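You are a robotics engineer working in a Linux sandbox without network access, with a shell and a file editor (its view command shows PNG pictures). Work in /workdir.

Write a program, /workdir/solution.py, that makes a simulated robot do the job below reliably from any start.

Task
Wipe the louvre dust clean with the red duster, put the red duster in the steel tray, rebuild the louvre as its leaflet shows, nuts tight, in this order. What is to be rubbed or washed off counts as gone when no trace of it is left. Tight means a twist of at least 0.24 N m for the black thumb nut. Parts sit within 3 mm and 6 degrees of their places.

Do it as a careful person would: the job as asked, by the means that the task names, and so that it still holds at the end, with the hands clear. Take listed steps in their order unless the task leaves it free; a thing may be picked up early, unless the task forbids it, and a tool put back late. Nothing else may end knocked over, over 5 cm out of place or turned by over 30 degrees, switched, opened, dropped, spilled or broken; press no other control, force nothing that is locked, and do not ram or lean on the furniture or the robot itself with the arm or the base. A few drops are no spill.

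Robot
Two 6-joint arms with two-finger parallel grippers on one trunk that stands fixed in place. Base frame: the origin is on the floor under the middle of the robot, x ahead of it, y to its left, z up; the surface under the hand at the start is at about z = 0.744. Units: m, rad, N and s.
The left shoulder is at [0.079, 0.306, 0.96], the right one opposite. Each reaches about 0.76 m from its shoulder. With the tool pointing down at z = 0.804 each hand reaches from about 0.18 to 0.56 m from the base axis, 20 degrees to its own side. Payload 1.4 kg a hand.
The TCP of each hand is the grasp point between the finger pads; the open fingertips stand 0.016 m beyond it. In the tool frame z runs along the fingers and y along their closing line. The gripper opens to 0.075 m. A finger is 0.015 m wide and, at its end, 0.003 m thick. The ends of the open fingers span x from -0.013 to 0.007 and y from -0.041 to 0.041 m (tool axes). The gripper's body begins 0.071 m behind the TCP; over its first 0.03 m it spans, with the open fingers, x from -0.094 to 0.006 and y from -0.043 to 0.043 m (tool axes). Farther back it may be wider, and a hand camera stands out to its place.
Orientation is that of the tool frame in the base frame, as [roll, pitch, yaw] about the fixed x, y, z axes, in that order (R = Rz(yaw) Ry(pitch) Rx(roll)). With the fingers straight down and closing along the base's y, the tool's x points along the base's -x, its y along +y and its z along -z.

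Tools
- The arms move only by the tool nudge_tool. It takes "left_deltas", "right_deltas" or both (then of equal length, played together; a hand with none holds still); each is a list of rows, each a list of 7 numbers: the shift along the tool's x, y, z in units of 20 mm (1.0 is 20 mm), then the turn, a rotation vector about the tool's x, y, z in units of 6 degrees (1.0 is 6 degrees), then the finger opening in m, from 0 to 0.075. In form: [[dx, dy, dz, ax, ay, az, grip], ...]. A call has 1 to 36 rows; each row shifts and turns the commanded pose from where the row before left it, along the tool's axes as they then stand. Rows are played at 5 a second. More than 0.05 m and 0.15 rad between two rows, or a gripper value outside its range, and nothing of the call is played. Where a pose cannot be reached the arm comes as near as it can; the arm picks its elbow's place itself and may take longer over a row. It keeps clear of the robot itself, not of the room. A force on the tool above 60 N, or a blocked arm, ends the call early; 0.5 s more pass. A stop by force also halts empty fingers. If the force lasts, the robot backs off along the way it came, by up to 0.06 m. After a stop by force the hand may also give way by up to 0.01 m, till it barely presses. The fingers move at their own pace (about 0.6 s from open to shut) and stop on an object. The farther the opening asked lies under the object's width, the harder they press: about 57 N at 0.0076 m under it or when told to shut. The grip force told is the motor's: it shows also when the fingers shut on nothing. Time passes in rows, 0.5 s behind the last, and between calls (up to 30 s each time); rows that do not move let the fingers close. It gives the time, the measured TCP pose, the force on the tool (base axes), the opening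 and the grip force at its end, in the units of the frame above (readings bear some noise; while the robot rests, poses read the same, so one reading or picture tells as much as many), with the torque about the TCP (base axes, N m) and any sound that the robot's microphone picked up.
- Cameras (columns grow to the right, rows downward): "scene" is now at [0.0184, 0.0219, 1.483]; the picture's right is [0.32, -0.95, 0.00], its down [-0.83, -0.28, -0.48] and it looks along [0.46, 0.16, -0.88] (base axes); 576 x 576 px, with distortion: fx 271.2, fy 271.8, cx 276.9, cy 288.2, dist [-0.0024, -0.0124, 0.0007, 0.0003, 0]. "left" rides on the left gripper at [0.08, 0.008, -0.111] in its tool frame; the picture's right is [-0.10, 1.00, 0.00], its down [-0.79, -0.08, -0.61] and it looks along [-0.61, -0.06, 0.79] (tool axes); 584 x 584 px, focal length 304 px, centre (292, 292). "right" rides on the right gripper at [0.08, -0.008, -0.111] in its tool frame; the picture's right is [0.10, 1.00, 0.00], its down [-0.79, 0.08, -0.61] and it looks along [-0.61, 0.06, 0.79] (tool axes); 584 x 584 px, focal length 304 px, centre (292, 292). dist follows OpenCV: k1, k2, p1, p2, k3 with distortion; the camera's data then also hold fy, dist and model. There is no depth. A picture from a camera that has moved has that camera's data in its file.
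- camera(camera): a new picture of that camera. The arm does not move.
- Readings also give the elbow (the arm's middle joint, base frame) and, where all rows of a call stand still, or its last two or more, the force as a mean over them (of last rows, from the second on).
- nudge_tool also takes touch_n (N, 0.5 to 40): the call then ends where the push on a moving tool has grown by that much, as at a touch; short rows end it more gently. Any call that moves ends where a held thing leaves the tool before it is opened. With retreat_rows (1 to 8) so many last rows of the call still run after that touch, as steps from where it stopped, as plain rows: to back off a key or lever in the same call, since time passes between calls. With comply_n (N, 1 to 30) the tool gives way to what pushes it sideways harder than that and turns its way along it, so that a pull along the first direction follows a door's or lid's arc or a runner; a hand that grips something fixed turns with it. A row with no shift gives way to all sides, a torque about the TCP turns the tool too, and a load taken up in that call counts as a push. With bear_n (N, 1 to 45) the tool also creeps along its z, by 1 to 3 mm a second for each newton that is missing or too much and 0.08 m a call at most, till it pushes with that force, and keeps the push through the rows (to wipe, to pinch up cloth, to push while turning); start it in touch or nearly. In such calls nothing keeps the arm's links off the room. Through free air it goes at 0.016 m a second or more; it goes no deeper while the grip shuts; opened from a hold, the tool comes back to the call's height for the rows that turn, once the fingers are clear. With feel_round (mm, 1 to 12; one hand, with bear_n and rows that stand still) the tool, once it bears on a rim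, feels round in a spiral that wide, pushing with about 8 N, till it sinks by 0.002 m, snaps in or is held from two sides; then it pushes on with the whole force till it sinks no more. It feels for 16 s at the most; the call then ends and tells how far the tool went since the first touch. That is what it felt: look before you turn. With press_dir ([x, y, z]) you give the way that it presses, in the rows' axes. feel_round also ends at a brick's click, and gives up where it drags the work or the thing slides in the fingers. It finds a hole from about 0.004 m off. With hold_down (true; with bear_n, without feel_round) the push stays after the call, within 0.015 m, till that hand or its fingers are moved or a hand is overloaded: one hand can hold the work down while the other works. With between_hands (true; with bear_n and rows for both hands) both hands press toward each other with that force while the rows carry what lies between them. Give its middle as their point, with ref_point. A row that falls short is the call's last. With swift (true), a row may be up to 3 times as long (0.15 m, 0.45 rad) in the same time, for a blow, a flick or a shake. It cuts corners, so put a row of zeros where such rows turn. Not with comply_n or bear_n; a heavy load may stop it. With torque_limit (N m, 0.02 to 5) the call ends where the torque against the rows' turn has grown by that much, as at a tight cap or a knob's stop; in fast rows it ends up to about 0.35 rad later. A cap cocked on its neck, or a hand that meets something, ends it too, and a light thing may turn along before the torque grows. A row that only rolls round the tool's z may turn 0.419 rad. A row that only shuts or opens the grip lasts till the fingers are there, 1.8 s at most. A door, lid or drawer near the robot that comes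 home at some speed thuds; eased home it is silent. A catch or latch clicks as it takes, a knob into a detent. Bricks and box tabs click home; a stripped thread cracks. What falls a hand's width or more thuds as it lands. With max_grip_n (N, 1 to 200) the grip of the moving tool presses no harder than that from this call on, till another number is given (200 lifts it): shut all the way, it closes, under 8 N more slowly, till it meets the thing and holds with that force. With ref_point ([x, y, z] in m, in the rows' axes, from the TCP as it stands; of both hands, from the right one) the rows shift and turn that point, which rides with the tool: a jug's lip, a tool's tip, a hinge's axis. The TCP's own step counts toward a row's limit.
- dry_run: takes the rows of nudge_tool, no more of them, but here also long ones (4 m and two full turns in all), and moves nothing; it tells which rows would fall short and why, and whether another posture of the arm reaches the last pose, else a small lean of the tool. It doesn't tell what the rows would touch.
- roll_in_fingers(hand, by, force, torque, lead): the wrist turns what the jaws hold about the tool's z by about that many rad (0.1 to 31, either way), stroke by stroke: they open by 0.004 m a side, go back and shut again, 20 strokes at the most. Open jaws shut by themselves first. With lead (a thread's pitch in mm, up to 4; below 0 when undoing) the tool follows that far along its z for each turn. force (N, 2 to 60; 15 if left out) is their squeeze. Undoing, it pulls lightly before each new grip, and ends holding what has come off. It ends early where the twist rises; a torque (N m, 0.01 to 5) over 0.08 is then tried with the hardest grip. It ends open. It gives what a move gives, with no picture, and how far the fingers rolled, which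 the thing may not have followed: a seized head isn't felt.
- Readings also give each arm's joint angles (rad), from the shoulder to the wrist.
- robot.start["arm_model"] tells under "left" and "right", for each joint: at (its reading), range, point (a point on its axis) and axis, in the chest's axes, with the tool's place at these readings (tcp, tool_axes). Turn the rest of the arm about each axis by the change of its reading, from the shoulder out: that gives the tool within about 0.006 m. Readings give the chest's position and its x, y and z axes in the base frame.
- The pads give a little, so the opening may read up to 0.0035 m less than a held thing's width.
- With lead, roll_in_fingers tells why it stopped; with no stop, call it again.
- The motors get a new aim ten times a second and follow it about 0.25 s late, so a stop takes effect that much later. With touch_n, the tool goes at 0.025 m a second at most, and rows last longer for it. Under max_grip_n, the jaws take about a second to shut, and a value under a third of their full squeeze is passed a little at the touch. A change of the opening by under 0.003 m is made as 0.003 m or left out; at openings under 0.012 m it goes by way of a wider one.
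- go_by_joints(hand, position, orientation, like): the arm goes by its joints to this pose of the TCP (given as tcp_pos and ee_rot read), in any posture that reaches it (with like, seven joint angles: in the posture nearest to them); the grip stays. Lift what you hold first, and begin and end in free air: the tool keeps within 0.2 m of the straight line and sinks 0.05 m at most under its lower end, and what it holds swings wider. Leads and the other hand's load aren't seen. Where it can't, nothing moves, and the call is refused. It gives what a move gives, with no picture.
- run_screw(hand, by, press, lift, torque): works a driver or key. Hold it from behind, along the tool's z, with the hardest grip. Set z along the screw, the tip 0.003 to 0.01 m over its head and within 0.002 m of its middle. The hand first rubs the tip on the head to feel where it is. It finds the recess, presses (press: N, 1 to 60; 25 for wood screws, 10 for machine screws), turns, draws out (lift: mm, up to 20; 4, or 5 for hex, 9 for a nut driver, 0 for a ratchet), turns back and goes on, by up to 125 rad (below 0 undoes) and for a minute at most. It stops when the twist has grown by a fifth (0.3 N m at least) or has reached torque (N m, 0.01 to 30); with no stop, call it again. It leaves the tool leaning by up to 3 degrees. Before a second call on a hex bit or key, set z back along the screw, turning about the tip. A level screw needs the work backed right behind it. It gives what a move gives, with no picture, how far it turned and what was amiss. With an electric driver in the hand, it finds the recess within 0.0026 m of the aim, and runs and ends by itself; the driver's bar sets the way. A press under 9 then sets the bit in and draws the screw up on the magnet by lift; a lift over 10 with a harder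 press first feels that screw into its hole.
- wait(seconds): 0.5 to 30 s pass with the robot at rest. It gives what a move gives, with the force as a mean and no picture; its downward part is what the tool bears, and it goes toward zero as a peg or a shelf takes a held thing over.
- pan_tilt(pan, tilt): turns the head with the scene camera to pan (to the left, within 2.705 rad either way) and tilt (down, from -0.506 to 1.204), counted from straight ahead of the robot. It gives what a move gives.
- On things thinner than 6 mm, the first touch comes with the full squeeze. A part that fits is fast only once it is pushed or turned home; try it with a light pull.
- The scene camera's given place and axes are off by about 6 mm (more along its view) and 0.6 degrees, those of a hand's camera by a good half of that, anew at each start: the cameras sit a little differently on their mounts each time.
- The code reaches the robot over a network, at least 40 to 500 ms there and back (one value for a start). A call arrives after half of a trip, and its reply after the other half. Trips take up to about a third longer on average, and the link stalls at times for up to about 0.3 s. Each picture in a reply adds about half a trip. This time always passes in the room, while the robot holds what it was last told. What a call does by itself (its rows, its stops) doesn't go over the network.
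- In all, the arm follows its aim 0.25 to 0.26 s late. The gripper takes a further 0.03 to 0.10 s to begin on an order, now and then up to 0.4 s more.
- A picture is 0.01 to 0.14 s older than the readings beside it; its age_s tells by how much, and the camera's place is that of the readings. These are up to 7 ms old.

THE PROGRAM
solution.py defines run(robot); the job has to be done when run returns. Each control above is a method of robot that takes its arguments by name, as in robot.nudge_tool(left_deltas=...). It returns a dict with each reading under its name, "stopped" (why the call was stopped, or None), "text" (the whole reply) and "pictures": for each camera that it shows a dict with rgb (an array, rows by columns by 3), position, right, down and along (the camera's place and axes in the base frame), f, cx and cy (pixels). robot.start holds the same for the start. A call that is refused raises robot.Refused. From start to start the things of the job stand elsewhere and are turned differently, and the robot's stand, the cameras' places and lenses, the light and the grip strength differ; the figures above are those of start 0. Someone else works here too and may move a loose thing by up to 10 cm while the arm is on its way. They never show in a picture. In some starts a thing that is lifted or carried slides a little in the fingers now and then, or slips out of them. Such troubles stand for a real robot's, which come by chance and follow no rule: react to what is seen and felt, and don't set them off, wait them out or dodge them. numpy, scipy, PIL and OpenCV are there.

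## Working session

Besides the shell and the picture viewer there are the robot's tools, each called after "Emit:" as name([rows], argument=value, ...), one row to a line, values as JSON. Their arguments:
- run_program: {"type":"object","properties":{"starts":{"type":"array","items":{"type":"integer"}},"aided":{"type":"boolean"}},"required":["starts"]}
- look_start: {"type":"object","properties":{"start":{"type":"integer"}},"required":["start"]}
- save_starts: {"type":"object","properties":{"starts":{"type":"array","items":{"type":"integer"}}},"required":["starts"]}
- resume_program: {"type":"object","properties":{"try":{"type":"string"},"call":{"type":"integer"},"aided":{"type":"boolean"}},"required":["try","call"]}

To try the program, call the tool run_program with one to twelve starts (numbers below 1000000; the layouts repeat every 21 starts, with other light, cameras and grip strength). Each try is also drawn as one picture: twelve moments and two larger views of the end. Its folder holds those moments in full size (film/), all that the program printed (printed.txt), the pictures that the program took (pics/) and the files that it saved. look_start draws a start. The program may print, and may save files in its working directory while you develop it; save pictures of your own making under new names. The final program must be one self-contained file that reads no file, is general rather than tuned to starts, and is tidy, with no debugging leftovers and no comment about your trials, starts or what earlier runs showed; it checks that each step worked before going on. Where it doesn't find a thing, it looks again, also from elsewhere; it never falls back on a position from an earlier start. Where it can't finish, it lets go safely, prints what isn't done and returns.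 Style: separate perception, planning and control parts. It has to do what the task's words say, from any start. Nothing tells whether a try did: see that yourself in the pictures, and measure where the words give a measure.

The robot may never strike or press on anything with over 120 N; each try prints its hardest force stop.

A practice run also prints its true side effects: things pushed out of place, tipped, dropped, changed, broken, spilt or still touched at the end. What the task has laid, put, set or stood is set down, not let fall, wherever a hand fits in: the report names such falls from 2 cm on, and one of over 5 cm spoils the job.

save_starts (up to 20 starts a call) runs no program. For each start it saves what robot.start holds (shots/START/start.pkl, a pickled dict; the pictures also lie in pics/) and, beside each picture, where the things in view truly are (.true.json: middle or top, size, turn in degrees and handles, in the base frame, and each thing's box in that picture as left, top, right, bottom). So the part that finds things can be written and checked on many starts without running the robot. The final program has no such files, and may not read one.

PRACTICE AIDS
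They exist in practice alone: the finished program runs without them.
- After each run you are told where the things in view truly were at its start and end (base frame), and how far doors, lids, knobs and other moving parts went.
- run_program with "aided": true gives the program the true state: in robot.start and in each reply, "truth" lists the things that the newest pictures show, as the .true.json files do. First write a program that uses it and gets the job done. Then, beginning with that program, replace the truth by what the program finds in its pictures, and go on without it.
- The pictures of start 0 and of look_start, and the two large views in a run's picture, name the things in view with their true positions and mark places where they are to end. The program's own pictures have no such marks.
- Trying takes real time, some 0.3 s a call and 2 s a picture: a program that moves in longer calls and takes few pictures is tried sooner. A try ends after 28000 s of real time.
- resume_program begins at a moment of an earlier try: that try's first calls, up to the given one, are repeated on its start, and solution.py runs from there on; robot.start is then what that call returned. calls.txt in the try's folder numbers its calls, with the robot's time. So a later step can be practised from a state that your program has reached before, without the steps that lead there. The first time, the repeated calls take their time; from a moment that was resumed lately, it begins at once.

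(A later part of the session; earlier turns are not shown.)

```bash
cd /workdir && cat src/65_grasps.py; cat dev/t56.py; cat dev/build.py; cat sm stp lg
```

```text
# ======================================================================================================
# Planning: how to hold a part
# ======================================================================================================


class Grip:
    """How one kind of part may be held: how far from its middle, with how much room, how hard, at what roll and depth.

    The hand may roll aside to reach farther: a little for a part that goes straight to its seat, more for one that
    is only put down elsewhere. A tall part then squares up between the pads, a wide one stays as it lies.
    """

    PAD = np.array([-0.5, 0, 11]) * MM
    TILTS = np.arange(-20, 41, 5) * DEG

    def __init__(self, part, offsets, room, force, ways, rough_ways=(), turns=2):
        self.part, self.force, self.depth = part, force, ways[0][1] * MM
        self.ways, self.rough_ways = (sorted({(side * roll * DEG, depth * MM) for roll, depth in pairs for side in (-1, 1)})
                                      for pairs in (ways, [*ways, *rough_ways]))
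        self.opening, self.squares_up = part.size[1] + room * MM, part.size[2] > part.size[1]
        self.turns = pose(rotation=rot_about(2, np.arange(turns) * 2 * np.pi / turns))
        self.tips = np.vstack(Hand.fingers(Hand.FINGER_BLOCKS[0], part.size[1]))
        self.offsets, self.tilts = grid(np.array(offsets) * MM, self.TILTS)
        self.costs = 2 * (self.tilts - 8 * DEG) ** 2 + 4 * np.maximum(-self.tilts, 0) + np.abs(self.offsets - self.offsets[0]) / 0.04

    def between_pads(self, place, opening):
        """The part's pose in tool axes once the pads have shut on it. The opening tells how far it has squared up."""
        width, height = self.part.size[1:]
        along, roll = place[:3, 0] * [1, 0, 1] / np.hypot(place[0, 0], place[2, 0]), place[1, 2]
        if self.squares_up:
            roll = np.sign(roll) * np.clip((opening - width) / (0.8 * height), 0, abs(roll))
        up = np.sign(place[1, 1]) * np.cross(along, (0, 1, 0)) * np.sqrt(1 - roll ** 2) + (0, roll, 0)
        return pose([place[0, 3], roll * height / 2, place[2, 3]], np.c_[along, np.cross(up, along), up])

    def holds(self, roll=0.0, depth=None):
        """The tool's poses in the part's axes."""
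        axes = tool_axes(0.0, self.tilts, roll)
        position = np.outer(self.offsets, [-1, 0, 0]) - axes @ self.PAD
        position[:, 2] = -(depth or self.depth) - (axes @ self.tips.T)[:, 2].min(1)
        return pose(position, axes)


GRIPS = {grip.part: grip for grip in (
    Grip(VANE, offsets=(28, 15, 0, -15, -30), room=18, force=200, ways=[(0, 21)]),
    Grip(BAR, offsets=(70, 98, 42, 122), room=15, force=200, ways=[(0, 13), (9, 13), (18, 14)], rough_ways=[(27, 14), (36, 14)]),
    Grip(STRIP, offsets=(72, 44, 14, 126, 140), room=14, force=200, ways=[(0, 9), (5, 11)], rough_ways=[(0, 5), (11, 13), (17, 16)]),
    Grip(NUT, offsets=(0,), room=12, force=35, ways=[(0, 11)], turns=24))}
HOVER = 0.06


def hand_costs(room, calibration, tools, opening, without, hover=HOVER):
    """How awkward it is to come down to each tool pose; infinite where it cannot be done."""
    flat, without = tools.reshape(-1, 4, 4), [*without, *room.idle_arm]
    joints = calibration.rough_joints(np.stack([flat, raised(flat, hover)]))
    slack = calibration.kinematics.slack(joints).min(0)
    reached = (slack > 0.03) & (norm(place_of(flat)[:, :2] - place_of(calibration.root)[:2]) > 0.16)
    costs = np.where(reached, 1.5 * soft(-slack, -0.25, 0) ** 2 + 0.2 * joints[0, :, 5] ** 2, np.inf)
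    if reached.any():
        gaps = np.min([room.clearance(raised(flat[reached], height), opening, without, table=False)
                       for height in (0, 0.015, hover)], 0)
        costs[reached] += np.where(gaps > 0.0005, 3 * soft(-gaps, -0.007, 0) ** 2, np.inf)
    return costs.reshape(tools.shape[:-2])


class Grasp:
    """The best way for one arm to take a thing so that it can be set down at one of the goals."""

    def __init__(self, room, arm, thing, goals, rough=False):
        self.arm, self.thing, self.grip, self.cost = arm, thing, GRIPS[thing.part], np.inf
        grip = self.grip
        goals = (np.array(goals)[:, None] @ grip.turns).reshape(-1, 4, 4)
        for roll, depth in grip.rough_ways if rough else grip.ways:
            holds, overhang = grip.holds(roll, depth), max(depth - thing.part.size[2], 0)
            ends = raised(goals[:, None] @ (grip.holds() if grip.squares_up else holds), max(0.003, overhang + 0.0015))
            starts = (thing.place @ grip.turns)[:, None] @ holds
            here = hand_costs(room, arm.calibration, starts, grip.opening, [thing])
            here[apply(starts, grip.tips)[..., 2].min(-1) < TABLE - 0.002] = np.inf
            there = hand_costs(room, arm.calibration, ends, thing.part.size[1] + 0.008, [thing])
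            costs = here.min(0) + there.min(0) + grip.costs + 8 * abs(roll) + 3 * (depth < grip.depth)
            best = costs.argmin()
            if costs[best] < self.cost:
                self.cost, self.hold, self.overhang = costs[best], holds[best], overhang
                self.turn, self.goal = grip.turns[here[:, best].argmin()], goals[there[:, best].argmin()]

    @property
    def tool(self):
        return self.thing.place @ self.turn @ self.hold


def best_grasp(room, arms, things, goals, rough=False):
    """The cheapest grasp of any of the things, with a preference for the arm that is at work."""
    return min((Grasp(room, arm, thing, goals, rough) for arm in arms for thing in things),
               key=lambda grasp: grasp.cost + 0.8 * grasp.arm.parked)


def free_spots(room, calibrations, room_needed, without=(), most=4):
    """A few bare places on the table, well apart from each other and as handy as can be for all these arms."""
    points = np.stack(grid(np.arange(-0.08, 0.31, 0.02), span(0.54, 0.02), [TABLE]), -1)
    blocks = room.leaflet + room.low_blocks(without) + [Box.between(-0.1, 0.1, -0.15, 0.15, TABLE, 0)]
    points = points[room.distance(points[:, None], blocks, 1.0) > room_needed]
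    costs = np.max([np.abs(norm((points - place_of(calibration.root))[:, :2]) - 0.38) for calibration in calibrations], 0)
    spots = []
    for point in points[np.argsort(costs + 0.3 * norm(points))]:
        if len(spots) < most and all(norm(point - spot) > 0.06 for spot in spots):
            spots.append(point)
    return spots


def stopovers(room, arms, part, goals):
    """Places where a part can be put down on its way, and from which a hand gets it to one of the goals."""
    if part is NUT:
        spots = np.array([(-0.129, v, TABLE) for v in (-0.06, 0, 0.06)])
        spots = [*spots[room.distance(spots[:, None], room.low_blocks()) > 0.025]]
        places = [pose(spot + NUT.size[2] * UP) for spot in spots + free_spots(room, [arm.calibration for arm in arms], 0.035, most=6)]
    else:
        shifts = {STRIP: (0, -0.042, 0.042), BAR: (0,)}.get(part, ())
        places = [flat_pose(u, v, part.size[2], np.pi / 2) for u in (-0.04, 0.04) for v in shifts]
    return [place for place in places if np.isfinite(best_grasp(room, arms, [Thing(part, place, astray=True)], goals).cost)]


def heading_to(calibration, point):
    outward = point - place_of(calibration.root)
    return np.arctan2(outward[1], outward[0])


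def within_reach(calibration, tool):
    """The pose, drawn toward the shoulder as far as it takes to reach it."""
    inward = -rot_about(2, heading_to(calibration, place_of(tool)))[:, 0]
    tools = shifted(tool, np.outer(np.arange(0, 0.2, 0.005), inward))
    return tools[np.argmax(calibration.kinematics.slack(calibration.rough_joints(tools)) > 0.03)]


def lifted(room, calibration, tool, load):
    """The pose to which a hand lifts its load: up, and out from under the robot's platform."""
    platform = room.platform
    beneath = platform.half[0] + 0.025 - apply(inv(platform.middle) @ tool, load)[:, 0].min()
    return within_reach(calibration, shifted(tool, HOVER * UP + max(beneath, 0) * platform.middle[:3, 0]))


def lookout(room, calibration, tool, shifts, steeply=False):
    """The first pose, of those shifted (ahead, aside, up) from a tool pose, that the open hand can take."""
    aside = np.cross(UP, np.cross(tool[:3, 1], UP))
    rights = (np.arcsin(-tool[2, 0]) - 8 * DEG) * np.array([1, 0.5, 0] if steeply else [0])
    tools = np.vstack([shifted(tool @ pose(rotation=rot_about(1, right)), np.array(shifts) * MM @ [np.cross(aside, UP), aside, UP])
                       for right in rights])
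    fine = calibration.kinematics.slack(calibration.rough_joints(tools)) > 0.03
    fine &= room.clearance(tools, Hand.OPEN) > 0.012
    in_sight = ~room.platform.grown(0.015).hides(place_of(tool), place_of(tools @ calibration.mount))
    return tools[np.argmax(fine * (1 + in_sight))] if fine.any() else within_reach(calibration, raised(tool, HOVER))


class Turning:
    """The longest stroke in which an arm can turn a nut that sits on its stud."""

    OPENING = 0.04

    def __init__(self, room, arm, nut):
        self.arm, self.place, self.cost = arm, pose(place_of(nut.place)), np.inf
        yaws = heading_to(arm.calibration, place_of(nut.place)) + span(110, 5) * DEG
        holds = raised(GRIPS[NUT].holds(), 0.0015)
        tools = (self.place @ flat_pose(0, 0, 0, yaws))[:, None] @ holds
        free = hand_costs(room, arm.calibration, tools, self.OPENING, [nut] + room.all_of(STRIP, fitted=True)) < 3
        for hold, tilt, column in zip(holds, Grip.TILTS, free.T):
            stroke = yaws[largest_patch(column)]
            stroke = stroke[np.abs(stroke - np.median(stroke)) < 85 * DEG] if len(stroke) else stroke
            cost = 3 / np.ptp(stroke) + 3 * tilt ** 2 + (tilt < 0) if len(stroke) > 6 else np.inf
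            if cost < self.cost:
                self.cost, self.hold, self.first, self.last = cost, hold, stroke[-1], stroke[0]

    def tools(self, yaws):
        return self.place @ flat_pose(0, 0, 0, yaws) @ self.hold


def on_fingertips(points, axes):
    return pose(points - axes @ [0, 0, Hand.TIP], axes)


class Pinch:
    """The best way for an arm to pinch up the duster, as near its middle as it can."""

    OPENING = 0.05

    def __init__(self, room, arm, cloth):
        middle, heading = place_of(cloth.place), heading_to(arm.calibration, place_of(cloth.place))
        inner = cloth.points[cloth.hem_distances >= min(0.018, 0.7 * cloth.hem_distances.max())]
        aims = middle - np.outer(np.arange(0, 0.061, 0.015), rot_about(2, heading)[:, 0])
        spots = inner[norm(inner[:, None, :2] - aims[:, :2]).argmin(0)] * [1, 1, 0] + (TABLE + 0.002) * UP
        index, yaws, tilts = grid(range(len(spots)), heading + span(45, 15) * DEG, np.arange(0, 45, 4) * DEG)
        tools = on_fingertips(spots[index], tool_axes(yaws, tilts))
        under = [tray for tray in room.all_of(TRAY) if norm(place_of(tray.place) - middle) < 0.08]
        costs = hand_costs(room, arm.calibration, tools, self.OPENING, room.all_of(DUSTER) + under)
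        costs += 2 * tilts ** 2 + (norm((spots[index] - middle)[:, :2]) / 0.03) ** 2
        self.arm, self.cloth, self.tool, self.cost = arm, cloth, tools[costs.argmin()], costs.min()


def leaning(room, arm, points, without=()):
    """The tool axes with which the shut fingertips get best to all these points, and their cost."""
    points = np.array(points)
    farthest = points[norm(points - place_of(arm.calibration.root)).argmax()]
    yaws, tilts, spins = grid(heading_to(arm.calibration, farthest) + span(20, 20) * DEG, np.arange(0, 66, 5) * DEG, span(90, 45) * DEG)
    axes = tool_axes(yaws, tilts) @ rot_about(2, spins)
    without = [*without, *room.all_of(DUSTER), *room.all_of(TRAY)]
    costs = hand_costs(room, arm.calibration, on_fingertips(points[:, None], axes), 0.01, without)
    costs = costs.max(0) + 2 * tilts ** 2 + 0.3 * spins ** 2
    return axes[costs.argmin()], costs.min()


def is_free_way(room, thing, way):
    """Whether a nut or the duster can be slid this way over the table."""
    path = np.r_[place_of(thing.place)[:2], TABLE + 0.006] + np.outer(np.linspace(0, 1, 12), way)
    gaps, needed = room.distance(path[:, None], room.blocks([thing])), 0.015 if thing.part is NUT else 0.05
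    return gaps.min() >= min(gaps[0] - 0.001, needed) and gaps[-1] > needed + 0.003


class Drag:
    """How an arm can hook its shut fingers behind a nut, or into the duster, and draw it to where it is handy."""

    def __init__(self, room, arm, thing, is_handy, beyonds=(0.026, 0.02, 0.015)):
        self.arm, self.thing, self.cost = arm, thing, np.inf
        middle = np.r_[place_of(thing.place)[:2], TABLE + (0.007 if thing.part is NUT else 0.001)]
        turns, leans, spins, beyonds = grid(span(90, 15) * DEG, np.arange(0, 66, 4) * DEG, span(90, 45) * DEG, beyonds)
        yaws = heading_to(arm.calibration, middle) + turns
        inward, axes = -rot_about(2, yaws)[:, :, 0], tool_axes(yaws, leans) @ rot_about(2, spins)
        tools = on_fingertips(middle - inward * beyonds[:, None], axes) @ pose([0.003, 0, 0])
        costs = hand_costs(room, arm.calibration, tools, 0, [thing], hover=0.02)
        costs += leans ** 2 + 0.5 * turns ** 2 + 2 * np.cos(spins) ** 2 - 200 * beyonds
        options = []
        for turn, length in itertools.product(np.unique(turns), (0.035, 0.06, 0.09, 0.13, 0.17)):
            way = length * inward[turns == turn][0]
            best = np.flatnonzero((turns == turn) & np.isfinite(costs))
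            if len(best) and is_free_way(room, thing, way):
                ends = costs[best] + hand_costs(room, arm.calibration, shifted(tools[best], way), 0, [thing], hover=0.02)
                options.append((ends.min() + 10 * length, tools[best[ends.argmin()]], way))
        for cost, tool, way in sorted(options, key=lambda option: option[0]):
            if np.isfinite(cost) and is_handy(thing.moved(0.8 * way)):
                self.cost, self.tool, self.way = cost, tool, way * min(1, 0.07 / norm(way))
                break


def best_drag(room, arms, things, is_handy):
    return min((Drag(room, arm, thing, is_handy) for arm in arms for thing in things), key=lambda drag: drag.cost)


def is_out_of_reach(room, arms, nut):
    nearest = min(norm((place_of(nut.place) - place_of(arm.calibration.root))[:2]) for arm in arms)
    return nearest > 0.66 and all(np.isinf(Drag(room, arm, nut, lambda _: True, beyonds=[0.026]).cost) for arm in arms)


def rake_strokes(room, nut, is_handy):
    """Poses for a trim strip that slants down to the table behind a nut, each with the way that draws the nut to hand."""
    strokes, blocks = [], room.blocks([nut] + room.all_of(STRIP))
    for turn in rot_about(2, span(90, 15) * DEG):
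        ways = [way for way in np.outer(np.arange(0.06, 0.23, 0.04), -turn[:, 0]) if is_free_way(room, nut, way)]
        way = next((way for way in ways if is_handy(nut.moved(0.8 * way))), None)
        for pitch in () if way is None else np.array([19, 24, 30]) * DEG:
            end = np.r_[place_of(nut.place)[:2], TABLE] + (0.024 + NUT.size[2] / np.tan(pitch)) * turn[:, 0]
            place = pose(end, turn @ rot_about(1, pitch)) @ pose(STRIP.size * [-0.5, 0, 1])
            if room.distance(apply(shifted(place, np.outer([0, 0.5, 1], way)), STRIP.skin()), blocks).min() > 0.004:
                strokes.append((place, way - 0.012 * turn[:, 0]))
    return strokes
import glob,re,sys
num=lambda s:[float(x) for x in re.findall(r'-?\d+\.?\d*',s)]
for f in sorted(glob.glob('/workdir/runs/%s*/log.txt'%sys.argv[1])):
    k=None
    for l in open(f):
        if 'RESULT' in l:
            w=l.split();v=num(l.split('tilt')[1].split('TR')[0])
            if v[-1]!=k: k=v[-1];print('\n',f.split('/')[3][-3:],f't{v[0]:.0f} r{v[1]:.0f}:',end=' ')
            print(f"{w[2]}{ {'in':'+','top':'T','off':'O'}[w[3]]}"+(w[5] if w[3]=='in' else f"{v[9]:.1f}")+(('/'+l.split('TR')[1].strip()) if 'TR' in l else ''),end=' ')
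"""build.py [devfile ...]: concatenates src/*.py (and dev files) into solution.py; lib.py always gets src alone."""
import glob,sys
src=''.join(open(f).read() for f in sorted(glob.glob('/workdir/src/*.py')))
open('/workdir/dev/lib.py','w').write(src)
if sys.argv[1:]!=['lib']:
    open('/workdir/solution.py','w').write(src+''.join('\n\n'+(open('/workdir/dev/'+f).read() if f.endswith('.py') else f+'\n') for f in sys.argv[1:]))
#!/usr/bin/env python
"""sm run-prefix: one line per start with calls per step and anything odd"""
import sys,glob,re
for d in sorted(glob.glob('/workdir/runs/%s*'%sys.argv[1])):
    out=[];last=None
    for l in open(d+'/log.txt'):
        m=re.match(r'\[(\d+)\] (.*)',l)
        if not m: out.append('\n'+l.rstrip()[:150]);continue
        n,t=m.groups();t=re.sub(r' +',' ',t).replace('[ ','[').replace('. ',' ').replace('.]',']')
        if 'CHECKPOINT' in t:
            w=t.split(' t ')[0].split()[2:];out.append(f"{w[-1] if not w[-1].isdigit() else w[-2][0]+w[-1]}@{n}")
        elif re.search('TROUBLE|UNSEEN|HUNT|LOST|SKIPPED|REFUSED|ROUTE|END|Traceback|^drag',t) or 'MOVED' in t and max(abs(float(x)) for x in t.split('by [')[1].split(']')[0].split())>5:
            t=re.sub(r"the (\w+) arm stopped.*held thing left.*","LEFT TOOL",t.replace("TROUBLE ","!")).replace("the ","").replace("does not go into its seat","nogo").replace("is not seen down in its seat","unseen").replace("no hand can get at","nohand").replace("thumb ","").replace("trim ","").replace("fitting ","").replace("and tightening ","")[:28]
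            if t!=last: out.append(f'<{n} {t.strip()}>')
            last=t
    print(d.split('/')[-1],' '.join(out),'\n')
#!/usr/bin/env python
"""stp run pattern: compact log of the steps whose name matches"""
import re,sys,glob,subprocess
for d in sorted(glob.glob('/workdir/runs/%s*'%sys.argv[1])):
    cs=[(int(m[1]),m[2]) for l in open(d+'/log.txt') if (m:=re.match(r'\[(\d+)\] === CHECKPOINT (.*) t ',l))]+[(9999,'')]
    for (a,n),(b,_) in zip(cs,cs[1:]):
        if re.search(sys.argv[2],n):
            o=subprocess.run(['/workdir/st',d.split('/')[-1],str(a+1),str(b)],capture_output=True,text=True).stdout
            o=re.sub(r'poise \[[^]]*\] ','',o);o=re.sub(r' mine \[[^]]*\]','',o) if len(sys.argv)<4 else o
            o=re.sub(r'\[\S+ \S+ \S+\] yaw \S+ tilt (\S+) roll (\S+) +(\|[^f]*)fingers \S+ \S+ \n',r't\1 r\2',o)
            print(re.sub(r'== \d+_start','',o).replace('\n',' ').replace('True','+').replace('False','NO').replace('  ',' '))
#!/usr/bin/env python
"""lg run from to [pic]: compact log"""
import sys,glob,re
d=sorted(glob.glob('/workdir/runs/%s*'%sys.argv[1]),key=len)[0];a,b=int(sys.argv[2]),int(sys.argv[3]);o=''
for l in open(d+'/log.txt'):
    m=re.match(r'\[(\d+)\] (.*)',l)
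    if m and a<=int(m[1])<=b and (len(sys.argv)>4 or not m[2].startswith('pic')):
        t=re.sub(r' +',' ',m[2]).replace('[ ','[').replace(' ]',']').replace('. ',' ').replace('.]',']').replace('=== CHECKPOINT ','== ').replace('.0,',',').replace(',','').replace('-0 ','0 ').replace('np.float64','')
        o+=(' |'+t.replace(' press ','') if t.startswith(' press') else f'\n{m[1]} {t}'[:230])
print(o)
```

```bash
cd /workdir && ./sm 039_start138 | cut -c1-1500; ./lg 039_start138 793 1000 | cut -c1-260 | head -90
```

```text
039_start138 parts@0 off@5 <18 drag right [210.1 -245 -22.1> tray@46 opening@55 v1@107 v2@131 v3@155 v4@184 v5@209 v6@234 v7@264 v8@290 v9@315 bar@344 <359 held UNSEEN fit 26/43/164 [0> <367 !tie bar does not sit in fin> <374 HUNT tie bar [232.5 77.7 -18> <402 !tie bar nogo> reach@462 s1@462 <497 HUNT strip [87.5 0 6 90 ] (a> s2@497 n1@529 <555 !nut nogo> n2@621 n3@735 n4@793 <892 HUNT nut [-87.5 -148.5 19 0> <892 !nut unseen> <904 HUNT nut [-87.5 -148.5 19 0> <919 held UNSEEN fit 18/31/44 [-0> <927 !nut nogo> <934 held UNSEEN fit 18/31/44 [-0> <942 !nut nogo> <949 held UNSEEN fit 12/31/44 [-0> <988 HUNT nut [-87.5 -148.5 19 0> <988 !nut unseen> <1000 HUNT nut [-87.5 -148.5 19 0> <1002 !nohand nut> <1002 SKIPPED nohand nut> finish@1002 <1002 END t 1846.5 real 2239 left> 


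793  seen [0 0.1]
793 sits True ['true' ([-86.5 151.1 11.0] 0)]
793 == fitting and tightening nut 4 t 1503.6 real 1914
796 stock nut(262277) [1 1 0 0 0 1]
796 grasp left 0.7 [255 276.5 -19.4] yaw 0.0 tilt 35.0 roll 0.0 -> [-90.9 -142.7 24.5] yaw -60.0 tilt 35.0 roll 0.0 |[0.7 -0.3 3] 1.7 |[1.4 -0.4 3.2] 3.9
801 fingers 0.023 33.3
806 held True fit 32/34/44 [0 -0.2 0 2.8 -0.5 1.1] ['true' ([86.4 -146.5 11.0] 0)] mine [-85.2 -147.8 37.7 -59.7]
811  poise [0 -0.1 -0.7 3.3] |[2 -4.2 6.3] 2.0
812 comb 4.0 |[2.2 -4.8 6.3] 1.8 |[0 -2.3 -0.5] 0.0 |[2.6 0.4 -0.2] -1.2 |[-0.6 -2 -0.8] -0.1
818 caught False
818 in False nut [1.5 -1.5 10.6]
818 TROUBLE the thumb nut does not go into its seat |[-0.4 0.3 -2.5] -1.1
823 held True fit 34/34/44 [0 -0.2 0 -0.7 -0.1 0.5] ['true' ([86.4 -146.5 11.0] 0)] mine [-91.5 -148.7 36.7 -60.3]
834  poise [0 0.8 -1.2 0.2] |[1.8 -3.5 5.3] 1.2
835 comb 4.0 |[0.5 -3.7 6.8] 2.5 |[-1.9 -2.3 -0.2] 0.1 |[0.4 -0.8 -0.7] -0.2 |[-2.9 -1.9 -0.8] 0.6
841 caught False
841 in False nut [0.2 -3.6 11]
841 TROUBLE the thumb nut does not go into its seat |[-1.5 0.3 -2.5] -1.8
846 held True fit 34/34/44 [0 -0.3 0 -1.1 0 0.4] ['true' ([-86.5 151.1 11.0] 0)] mine [-132.7 0.9 -6.4 -30.4] |[-1 2.1 0.6] 7.6
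853 stock nut(-1325) [1 1 0 0 0 1]
853 grasp left 0.54 [-136.6 6.3 -18.9] yaw -15.0 tilt 25.0 roll 0.0 -> [-90.1 -144.1 25] yaw -60.0 tilt 25.0 roll 0.0 |[-0.9 -0.7 1.8] 8.4
857 fingers 0.0217 33.7
862 held True fit 32/32/44 [0 0.4 0 1.5 -0.4 -0.3] ['true' ([86.4 -146.5 11.0] 0)] mine [-85.2 -148.9 38.1 -59.6]
868  poise [0.1 0.1 -0.6 -0.5] |[1.7 -2.2 6.4] 2.3
869 comb 4.0 |[-1.2 -1.8 7.5] 3.5 |[-4.4 -5.3 -1] 0.9 |[2.4 0.7 -0.8] -0.5 |[-1.8 -1.8 -1.2] 2.2
875 caught True
875 in True nut [0.7 -2.5 11.3] |[-1.6 -2 8.1] 7.4 |[-2.5 -4.1 8.1] 4.7
886  seen False
892 HUNT thumb nut [-87.5 -148.5 19 0] (array([-94.5 -153.1 19.6 -0]) array([0. -0. 1])) ['true' ([86.4 -146.5 11.0] 0)]
892  seen False
892 sits False ['true' ([86.4 -146.5 11.0] 0)]
892 TROUBLE the thumb nut is not seen down in its seat
898  seen False
904 HUNT thumb nut [-87.5 -148.5 19 0] (array([-95  -154.4 19.3 0]) array([0. 0. 1])) ['true' ([86.4 -146.5 11.0] 0)]
904  seen False
904 sits False ['true' ([86.4 -146.5 11.0] 0)]
908 grasp right 0.91 [-98 -158.4 25.3] yaw 45.0 tilt 35.0 roll -0.0 -> [-94 -150.2 24.5] yaw 15.0 tilt 35.0 roll 0.0 |[-1.8 -0.2 -1.7] 2.3
912 fingers 0.0241 31.9
919 held UNSEEN fit 18/31/44 [0 -0.2 0 2.9 -0.1 0.7] ['true' ([86.4 -146.5 11.0] 0)] mine [-90.2 -149.8 45.1 15]
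923  poise [0 0.4 -0.5 -0.8] |[1.2 0.3 8.2] 10.7
924 comb 4.0 |[-2 -1.5 -0.9] 0.8
927 in False nut [-5.9 4.4 3.1]
927 TROUBLE the thumb nut does not go into its seat |[-0.5 -0.5 -0.3] -1.9
934 held UNSEEN fit 18/31/44 [0 -0.1 0 3.3 0 0.7] ['true' ([86.4 -146.5 11.0] 0)] mine [-88.2 -148.9 44.2 15]
938  poise [-0.1 0.3 -0.2 0.9] |[0.1 0.1 8] 6.3
939 comb 4.0 |[-0.5 -1.3 -1.4] -1.0
942 in False nut [-5.1 3.5 2.5]
942 TROUBLE the thumb nut does not go into its seat |[0.6 -0.7 0.3] -0.6
949 held UNSEEN fit 12/31/44 [0 0 0 3 -0.1 0.6] ['true' ([-86.5 151.1 11.0] 0)] mine [-130.1 -62 0.8 29.7] |[1.6 -0.8 2.3] 5.2
956 stock nut(-126-61) [1 1 0 0 0 1]
956 grasp right 0.49 [-131.2 -60.9 -16.8] yaw 0.0 tilt 25.0 roll 0.0 -> [-92.4 -149.8 25] yaw 15.0 tilt 25.0 roll 0.0 |[-0.8 -0.5 -0.6] 1.5
960 fingers 0.0217 33.1
965 held True fit 14/28/44 [0 -0.1 0 0.5 0.2 0.3] ['true' ([86.4 -146.5 11.0] 0)] mine [-88.6 -145.7 37.4 15.3]
969  poise [0 0.3 0.1 -0.4] |[0.1 0.5 8.3] 10.3
970 comb 4.0 |[-0.6 -0.3 -0.3] 0.3
973 in True nut [-3.5 4.5 3.7] |[-2.6 0.3 -1.3] 0.0
982  seen False
988 HUNT thumb nut [-87.5 -148.5 19 0] False ['true' ([86.4 -146.5 11.0] 0)]
988  seen False
988 sits False ['true' ([86.4 -146.5 11.0] 0)]
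988 TROUBLE the thumb nut is not seen down in its seat
994  seen False
1000 HUNT thumb nut [-87.5 -148.5 19 0] False ['true' ([86.4 -146.5 11.0] 0)]
1000  seen False
1000 sits False ['true' ([86.4 -146.5 11.0] 0)]
```

```bash
cd /workdir && python dev/t56.py 042; echo; python dev/t56.py 041
```

```text
 120 t10 r373: R+4 Q+2 P+11 R+0 R+6 R+0 QT11.9 
 120 t30 r572: QT12.4 R+5 P+1 RT11.7 QT11.8 PT11.6 RT12.1 
 120 t5 r236: P+5 Q+0 R+5 QT10.4 R+0 P+1 R+0 
 120 t10 r496: P+2 RT10.8 R+2 QT11.2 P+10 R+5 Q+0 
 124 t10 r386: P+0 P+4 Q+0 Q+1 P+2 Q+0 P+1 
 124 t10 r410: Q+1 P+0 P+7 R+0 R+1 RT10.2 P+3 
 124 t0 r228: Q+0 R+0 QT10.8 P+4 QT10.6 P+5 Q+0 
 124 t10 r261: R+3 Q+0 PT10.3 Q+0 R+0 Q+0 P+0 
 137 t10 r435: QT10.3 QT10.1 Q+0 R+4 Q+3 R+0 Q+3 
 137 t10 r455: QT11.0 R+2 RT10.7 R+0 Q+0 P+2 QT10.8 
 137 t10 r273: R+2 Q+1 Q+0 P+0 RT10.8 P+2 P+0 
 137 t10 r306: P+0 R+0 P+0 P+5 R+5 Q+0 R+1 
 138 t10 r465: R+4 R+2 PT9.4 Q+0 P+6 QT9.5 R+1 
 138 t30 r567: PT11.2 QT13.0 QT12.8 RT11.8 RT12.7 QT12.4 PT11.5 
 138 t25 r564: R+0 Q+0 Q+0 P+6 R+0 Q+2 PT12.1 
 138 t25 r398: R+0 Q+0 R+1 R+0 P+0 R+3 Q+0 
 139 t15 r474: P+1 R+1 RT11.1 RT11.0 QT10.8 QT11.4 Q+1 
 139 t25 r340: P+0 Q+0 Q+0 QT16.1 QT16.7 RO6.6 QO8.4 
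 139 t10 r411: P+0 RT11.2 QT11.0 P+0 QT11.0 P+0 P+6 
 139 t5 r179: R+0 P+0 R+0 R+1 P+0 P+1 Q+3 

 124 t10 r386: JT10.3 LT10.9 LT10.6 JT10.2 KT10.4 GT10.7 KT10.6 HT11.1 
 124 t10 r411: JT10.8 JT10.7 KT10.4 JT10.3 LT10.8 GT10.2 IT9.9 K+0 
 124 t0 r228: JT10.6 GT10.6 HT10.7 GT10.5 H+0 K+0 I+0 LT10.8 
 124 t10 r260: KT10.8 KT10.6 HT10.7 GT10.3 LT10.8 JT10.7 KT10.8 L+0 
 127 t10 r448: JT14.2 KT13.9 GT14.0 HT14.1 IT13.9 HT13.1 KT13.0 HT13.0 
 127 t10 r478: KT12.1 JT11.9 JT11.9 LT11.9 GT13.9 JT11.4 JT15.9 LT15.5 
 127 t10 r281: L+0 KT11.4 L+0 JT11.4 JT11.6 HT11.5 HT11.5 GT11.4 
 127 t10 r324: KT11.1 KT11.1 KT10.9 JT11.2 L+0 JT11.4 LT11.3 IT11.4 
 137 t10 r433: KT10.3 HT10.8 L+0 KT10.4 GT10.3 IT9.9 GT9.6 JT9.8 
 137 t10 r456: JT10.9 L+0 G+0 K+0 J+0 L+0 K+0 K+0 
 137 t19 r267: LT10.0 IT10.0 GO5.3 HT10.1 IT9.9 H+0 GT10.4 H+0 
 137 t10 r302: KT10.6 LT10.5 HT10.6 IT10.3 KT10.4 H+0 L+0 KT10.5 
 138 t10 r467: LT11.3 LT11.5 LO2.6 L+0 HT11.0 JT10.5 IT11.1 JT10.4 
 138 t30 r571: LT12.6 LT12.4 IT12.1 IT11.9 LT11.4 LT11.4 JT12.5 IT12.6 
 138 t25 r566: IT10.9 KT10.6 HO-0.4 LO6.6 IT11.1 IT11.2 GT11.2 HO1.2 
 138 t20 r405: H+0 GT10.5 IT10.7 IT12.1 IT12.0 IT11.6 H+0 JT11.3 
 139 t15 r472: IT11.0 KT11.1 JT11.0 H+0 GT11.3 KT11.2 JT10.8 GT11.0 
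 139 t25 r340: JT11.8 HT12.1 K+0 L+0 IT11.9 IT12.3 HT12.0 H+0 
 139 t10 r412: IT12.6 IT12.5 KT12.3 KT12.3 GT12.4 JT12.3 K+0 JT14.3 
 139 t5 r179: LT11.9 IT11.8 KT11.5 JT12.4 GT12.0 L+0 G+0 IT11.6 
```

```bash
cd /workdir && cat > dev/t57.py <<'E'
import glob,re,sys
import numpy as np
num=lambda s:[float(x) for x in re.findall(r'-?\d+\.?\d*',s)]
for f in sorted(glob.glob('/workdir/runs/%s*/log.txt'%sys.argv[1])):
    A=[];P=[]
    for l in open(f):
        if ' above ' in l: A.append(num(l.split('above')[1])[:3])
        if ' pressed ' in l: P.append(num(l.split('pressed')[1])[:3])
        if 'RESULT' in l:
            w=l.split();v=num(l.split('tilt')[1])
            if w[2]=='P' and (w[3]!='in' or v[1]>500):
                print(f.split('/')[3][-3:],w[3],'tilt',v[0],'reach',v[1],'e',v[2:4])
                print('  above',' '.join('%.1f,%.1f,%.0f'%tuple(a) for a in A));print('  press',' '.join('%.1f,%.1f,%.0f'%tuple(a) for a in P))
            elif v[1]>500 and w[3]=='in': print('   ok',w[2],A[-1],P[-1])
            A=[];P=[]
E
python dev/t57.py 042
```

```text
   ok R [-2.8, 3.3, 21.3] [-1.2, 2.1, 7.5]
120 in tilt 30.0 reach 571.0 e [-2.5, 0.1]
  above -0.9,-0.7,21 -0.3,0.4,21
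  press -2.1,0.5,12 -0.5,1.0,5
120 top tilt 30.0 reach 573.0 e [0.2, 0.6]
  above 2.0,0.7,23 3.1,0.8,20 1.1,1.5,25 2.2,1.9,23 2.8,-1.0,20 0.9,1.8,23 1.5,-0.2,24 4.1,2.2,23 4.6,-1.1,19 0.5,1.3,16 -1.7,0.3,17 0.4,-2.5,22 -4.0,0.7,15 0.7,3.2,19
  press 1.5,-0.0,12 3.3,0.2,12 1.6,-0.0,12 3.5,2.0,12 3.6,-0.9,12 1.0,1.8,12 1.7,-0.3,12 3.3,2.3,11 5.1,-0.2,12 2.7,1.4,12 -1.1,1.6,12 -0.3,-0.8,12 -1.6,-0.1,12 -0.0,3.0,12
124 top tilt 10.0 reach 264.0 e [2.4, 1.2]
  above 4.5,1.5,20 5.6,1.4,19 2.2,2.1,19 4.6,3.7,19 3.9,0.5,17 3.0,3.1,18 4.7,0.6,20 6.8,4.0,20 7.5,1.1,20 8.1,3.0,19 1.5,3.5,18 1.7,0.8,19 2.7,2.7,20 3.7,4.3,19
  press 4.4,1.9,11 5.0,1.7,11 2.6,2.1,11 4.9,4.0,11 5.3,1.2,11 4.7,3.4,11 4.4,0.6,10 6.0,4.0,11 8.1,1.5,10 8.3,2.2,10 2.5,3.7,10 1.8,1.2,10 3.1,3.2,10 5.2,4.7,10
138 top tilt 10.0 reach 470.0 e [2.4, 1.3]
  above 2.8,1.7,17 5.6,2.1,18 3.6,2.3,24 4.6,3.4,20 7.2,1.0,23 3.5,4.0,21 4.0,1.4,22 5.8,3.2,19 8.2,1.2,24 7.6,2.5,22 1.3,3.6,20 2.9,0.2,20 2.2,2.9,22 4.0,5.7,19
  press 3.1,2.5,11 6.1,2.1,11 2.8,3.5,10 5.0,3.9,10 4.9,0.7,10 2.3,4.0,10 3.4,1.4,10 6.7,3.9,10 6.7,2.0,10 6.7,1.5,10 1.2,3.9,10 3.1,1.9,9 1.0,2.5,10 4.8,5.2,9
138 top tilt 30.0 reach 567.0 e [-2.2, 0.7]
  above -0.5,0.8,24 0.5,-0.5,22 -3.3,0.6,23 -0.9,2.2,21 -2.1,-0.9,21 -1.3,1.8,24 -3.1,-2.0,22 1.6,1.4,22 -0.9,-2.2,22 1.0,0.3,22 -4.2,1.4,24 -2.5,-0.8,25 -5.3,0.3,20 -2.7,1.7,18
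  press -0.2,-0.3,12 3.6,-0.2,12 -0.6,-0.1,11 -1.8,1.2,12 -2.2,-1.2,12 -1.7,1.7,11 -2.9,-1.5,12 0.3,1.3,12 -1.7,-1.2,12 0.7,0.6,12 -5.6,2.2,11 -4.0,-1.1,11 -4.5,0.7,10 -2.2,2.9,11
138 top tilt 30.0 reach 571.0 e [-0.1, -1.5]
  above 0.8,-2.4,24 0.3,-3.1,19 -1.6,-1.5,20 2.1,-0.9,23 -0.3,-3.0,20 -1.5,-0.5,19 -2.3,-4.1,17 0.9,-1.2,17 2.3,-3.7,22 3.3,-2.6,21 -2.4,-1.1,23 -3.2,-3.1,21 -3.2,-2.2,19 0.8,1.2,23
  press -1.1,-2.2,12 -0.7,-1.6,12 -2.3,-0.7,11 -0.2,-0.2,12 0.7,-3.1,12 -1.7,-0.5,12 -2.2,-2.5,12 1.3,-0.5,12 1.2,-3.6,12 1.7,-2.1,12 -3.1,-1.2,12 -4.6,-3.1,12 -3.5,-2.5,11 -1.5,1.3,12
   ok R [-0.6, -0.5, 23.2] [0.3, -0.5, 7.3]
   ok Q [0.1, -1.2, 20.3] [1.5, -0.9, 4.1]
   ok Q [-1.9, -1.3, 19.2] [0.6, -0.7, 8.2]
138 in tilt 25.0 reach 567.0 e [1.5, -0.6]
  above 2.1,-1.2,17 1.3,-0.1,14 -0.3,-0.8,18 2.6,0.9,18 2.6,-3.1,20 2.8,0.7,21 1.7,-2.3,20
  press 1.7,-1.3,10 2.4,-0.5,11 1.6,-1.2,13 7.1,1.6,14 5.3,-1.9,14 4.6,0.2,14 1.5,-1.6,7
   ok R [-0.2, 0.0, 16.9] [1.6, -0.9, 6.8]
   ok Q [-2.4, -1.6, 11.9] [-2.2, -1.9, 5.6]
138 top tilt 25.0 reach 571.0 e [2.3, -1.3]
  above 0.7,-1.8,15 2.0,-1.8,12 0.6,-0.9,17 1.9,-0.3,12 4.4,-2.4,18 1.8,1.8,20 0.3,-2.6,13 2.9,1.6,12 2.9,-2.1,12 3.4,-1.3,12 -1.2,-0.5,15 -1.4,-2.6,14 -1.4,-1.4,15 1.3,1.8,12
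  press 6.6,-1.1,13 7.9,-1.4,13 3.6,-1.2,12 7.8,-0.2,12 6.9,-2.3,12 5.7,0.6,12 6.0,-1.4,12 8.9,0.8,12 9.3,-2.6,12 9.1,-1.4,12 -1.9,0.1,11 3.4,-2.7,12 -1.5,-0.7,12 6.8,2.5,12
```

```bash
cd /workdir && cat > dev/t58.py <<'E'
import glob,re,sys
import numpy as np
num=lambda s:[float(x) for x in re.findall(r'-?\d+\.?\d*',s)]
R=[]
for f in sorted(sum([glob.glob('/workdir/runs/%s*/log.txt'%r) for r in sys.argv[1:]],[])):
    cur=None
    for l in open(f):
        if '] in True nut' in l: cur=[num(l.split('nut')[1])[:3],[]]
        elif cur and ' press ' in l: cur[1].append(num(l.split('press')[1])[:4])
        elif cur and ('] sits' in l or 'TROUBLE' in l):
            if cur[1]: R.append((f.split('/')[3],'sits True' in l,cur[0],cur[1][-1]))
            cur=None
ok=np.array([r[2]+r[3] for r in R if r[1]])
print(len(ok));np.set_printoptions(suppress=True,linewidth=150)
print(np.percentile(np.c_[ok,np.hypot(ok[:,0],ok[:,1])],[0,2,10,50,90,98,100],axis=0).round(1))
for r in R:
    if not r[1]: print(r)
E
python dev/t58.py 023 031 032 033 039
```

```text
226
[[-2.9 -2.   3.6 -1.2 -3.1  1.2 -3.2  0.1]
 [-1.2 -1.4  4.2 -0.6 -1.7  1.5 -1.   0.2]
 [-0.6 -0.8  4.5 -0.2 -1.   2.   0.4  0.4]
 [ 0.5  0.3  5.4  0.7  0.   2.8  2.9  1.1]
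 [ 1.7  2.   6.6  1.8  0.8  3.6  6.6  2.6]
 [ 3.5  2.9  8.   3.   1.5  4.2  8.9  3.7]
 [ 4.7  3.3 11.9  4.   1.8  5.6 14.   4.8]]
('032_start109', False, [0.3, 7.9, 11.1], [2.0, 6.7, 7.3, 6.4])
('032_start111', False, [0.7, -6.9, 10.4], [4.8, -6.2, 6.3, 8.1])
('032_start112', False, [1.4, -1.1, 15.5], [-1.3, -2.8, 11.7, 8.5])
('039_start138', False, [0.7, -2.5, 11.3], [-2.5, -4.1, 8.1, 4.7])
('039_start138', False, [-3.5, 4.5, 3.7], [-2.6, 0.3, -1.3, 0.0])
```

```bash
cd /workdir && cat dev/ed.py; grep -n "astray" src/*.py | cut -c1-220; sed -n '/^class Thing/,/^class /p' src/*.py | head -50; cat dev/t35.py
```

```text
def sub(f,*pairs):
    import glob
    f=glob.glob('/workdir/src/%s*'%f)[0] if f[0].isdigit() else '/workdir/'+f
    s=open(f).read()
    for a,b in pairs:
        assert a in s,(f,a);s=s.replace(a,b)
    open(f,'w').write(s)
def cut(f,a,b,new):
    import glob
    f=glob.glob('/workdir/src/%s*'%f)[0] if f[0].isdigit() else '/workdir/'+f
    s=open(f).read();i=s.index(a);j=s.index(b,i+1) if b else len(s);open(f,'w').write(s[:i]+new+s[j:])
src/50_finding.py:186:    """A part and where it was last seen. It is astray if it lies neither in its seat nor as loose parts are laid out."""
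src/50_finding.py:188:    def __init__(self, part, place, fitted=False, astray=False):
src/50_finding.py:189:        self.part, self.place, self.fitted, self.astray = part, place, fitted, astray
src/50_finding.py:190:        self.stand = [] if fitted or astray else part.stand_under(place)
src/60_room.py:40:        others = [thing for thing in self.things if (thing.part is not part or thing.fitted or thing.astray) and thing.part is not DUSTER]
src/65_grasps.py:120:    return [place for place in places if np.isfinite(best_grasp(room, arms, [Thing(part, place, astray=True)], goals).cost)]
src/80_cell.py:139:            known = [thing for thing in room.all_of(part) if not thing.astray]
src/80_cell.py:152:        if not thing.astray:
src/80_cell.py:243:            self.room.things.append(Thing(part, place, astray=not (part is NUT and place[2, 3] < TABLE + 0.018)))
src/85_handling.py:254:        thing.place, thing.astray = self.grasp.goal, thing.part is not NUT or self.grasp.goal[2, 3] > TABLE + 0.018
src/90_job.py:87:        things = sorted((thing for thing in things if thing.astray), key=lambda thing: -thing.place[2, 3])[:1] or things
class Thing:
    """A part and where it was last seen. It is astray if it lies neither in its seat nor as loose parts are laid out."""

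    def __init__(self, part, place, fitted=False, astray=False):
        self.part, self.place, self.fitted, self.astray = part, place, fitted, astray
        self.stand = [] if fitted or astray else part.stand_under(place)

    def box(self, margin=0.0):
        return self.part.box(self.place, margin)

    def moved(self, way):
        return Thing(self.part, shifted(self.place, way))

    def is_same_as(self, other):
        search = SEARCHES.get(self.part)
        return search is None or search.count == 1 or search.overlap(self.place, other.place)


class Cloth(Thing):
"""t35 glob [jitter seed]: plan the whole job with each run's calibration"""
from dv import *
import multiprocessing as mp
NUTS=pickle.load(open('nuts.pkl','rb'))
def world(run,seed=0):
    ns=sorted(int(s.split('state')[1][:-4]) for s in glob.glob(f'/workdir/runs/{run}/state*'))
    j=state(run,ns[1]);last=state(run,ns[-1]);rng=np.random.default_rng([seed,int(run.split('start')[1])])
    for a,b in zip(j.workplace.arms,last.workplace.arms):
        a.calibration=b.calibration;a.calibration.rest*=0
        if seed: a.calibration.values[3:12]+=rng.normal(size=9)*np.r_[.006,.006,.006,0,.01,.01,.03,.03,.03]
    j.room.things=[t for t in j.room.things if t.part is not NUT]+[Thing(NUT,pose([*p,TABLE+.013])) for p in NUTS[int(run.split('start')[1])%21]]
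    return j
def move(j,things,goals):
    o=''
    for _ in range(6):
        try: p,direct=j.fitter.plan(things,goals)
        except Trouble: return o+'FAIL',None
        t=p.thing;things=[t]
        if isinstance(p,Drag): t.place=shifted(t.place,.8*p.way);o+='d';continue
        j.room.bare_stands+=[(t.part,b) for b in t.stand];t.stand=[];t.place=p.goal
        if direct: return o+('%.0f'%p.cost if p.cost>4.5 else ''),t
        o+='s'+('%.0f'%p.cost if p.cost>6 else '')+','
    return o+'LOOP',None
def one(run):
    j=world(run,int(sys.argv[2]) if len(sys.argv)>2 else 0);room=j.room;arms=j.workplace.arms;room.bare_stands=[];out=[]
    if not room.all_of(TRAY): return run+' notray'
    c=[min(leaning(room,a,P)[1] for a in arms) for P in(j.wiper.stroke_ends(),[place_of(room.all_of(TRAY)[0].place)])]
    if max(c)>4: out.append(f'lean{np.round(c)}')
    room.things.remove(room.all_of(DUSTER)[0]);arm=j.workplace.nearest_arm(np.zeros(3))
    for n in room.all_of(NUT):
        if (np.abs(place_of(n.place)[:2])<(.085,.135)).all():
            o,_=move(j,[n],[pose(s+.013*UP) for s in free_spots(room,[arm.calibration],.05) or free_spots(room,[arm.calibration],.03)]);o and out.append('o:'+o)
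    for st in Job(None).steps[4:]:
        if st[1]=='gather_nuts':
            for n in [n for n in room.all_of(NUT) if is_out_of_reach(room,arms,n)]:
                S=rake_strokes(room,n,lambda nut:best_grasp(room,arms,[nut],[nut.place]).cost<2);g=S and best_grasp(room,arms,room.all_of(STRIP),[p for p,_ in S])
                out.append(f'rake{len(S)}:{g and round(g.cost)  if g and np.isfinite(g.cost) else "-"}');n.place=shifted(n.place,S[0][1]*.8) if S else n.place
            continue
        part,goal=(NUT,st[2]) if st[1]=='screw_on' else st[2:];th=room.all_of(part)
        if part is VANE: th=sorted(th,key=lambda t:-t.place[1,3])[:1]
        o,t=move(j,th,[goal]) if th else ('',None)
        if t: room.things.remove(t)
        t=Thing(part,goal,True);room.things.append(t)
        if part is NUT: u=min(Turning(room,a,t).cost for a in arms);o+='T%.0f'%u if u>3.5 else ''
        w=st[0].split();o and out.append((w[-2][0]+w[-1][0])+':'+o)
    return '%d/%s '%(int(run.split('start')[1])%21,run.split('start')[1])+' '.join(out)
if __name__=='__main__':
    runs=sorted([f.split('/')[-1] for f in glob.glob('/workdir/keep/'+sys.argv[1])],key=lambda r:int(r.split('start')[1])%21)
    with mp.Pool(2) as pool:
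        for l in pool.imap(one,runs): print(l,flush=True)
```

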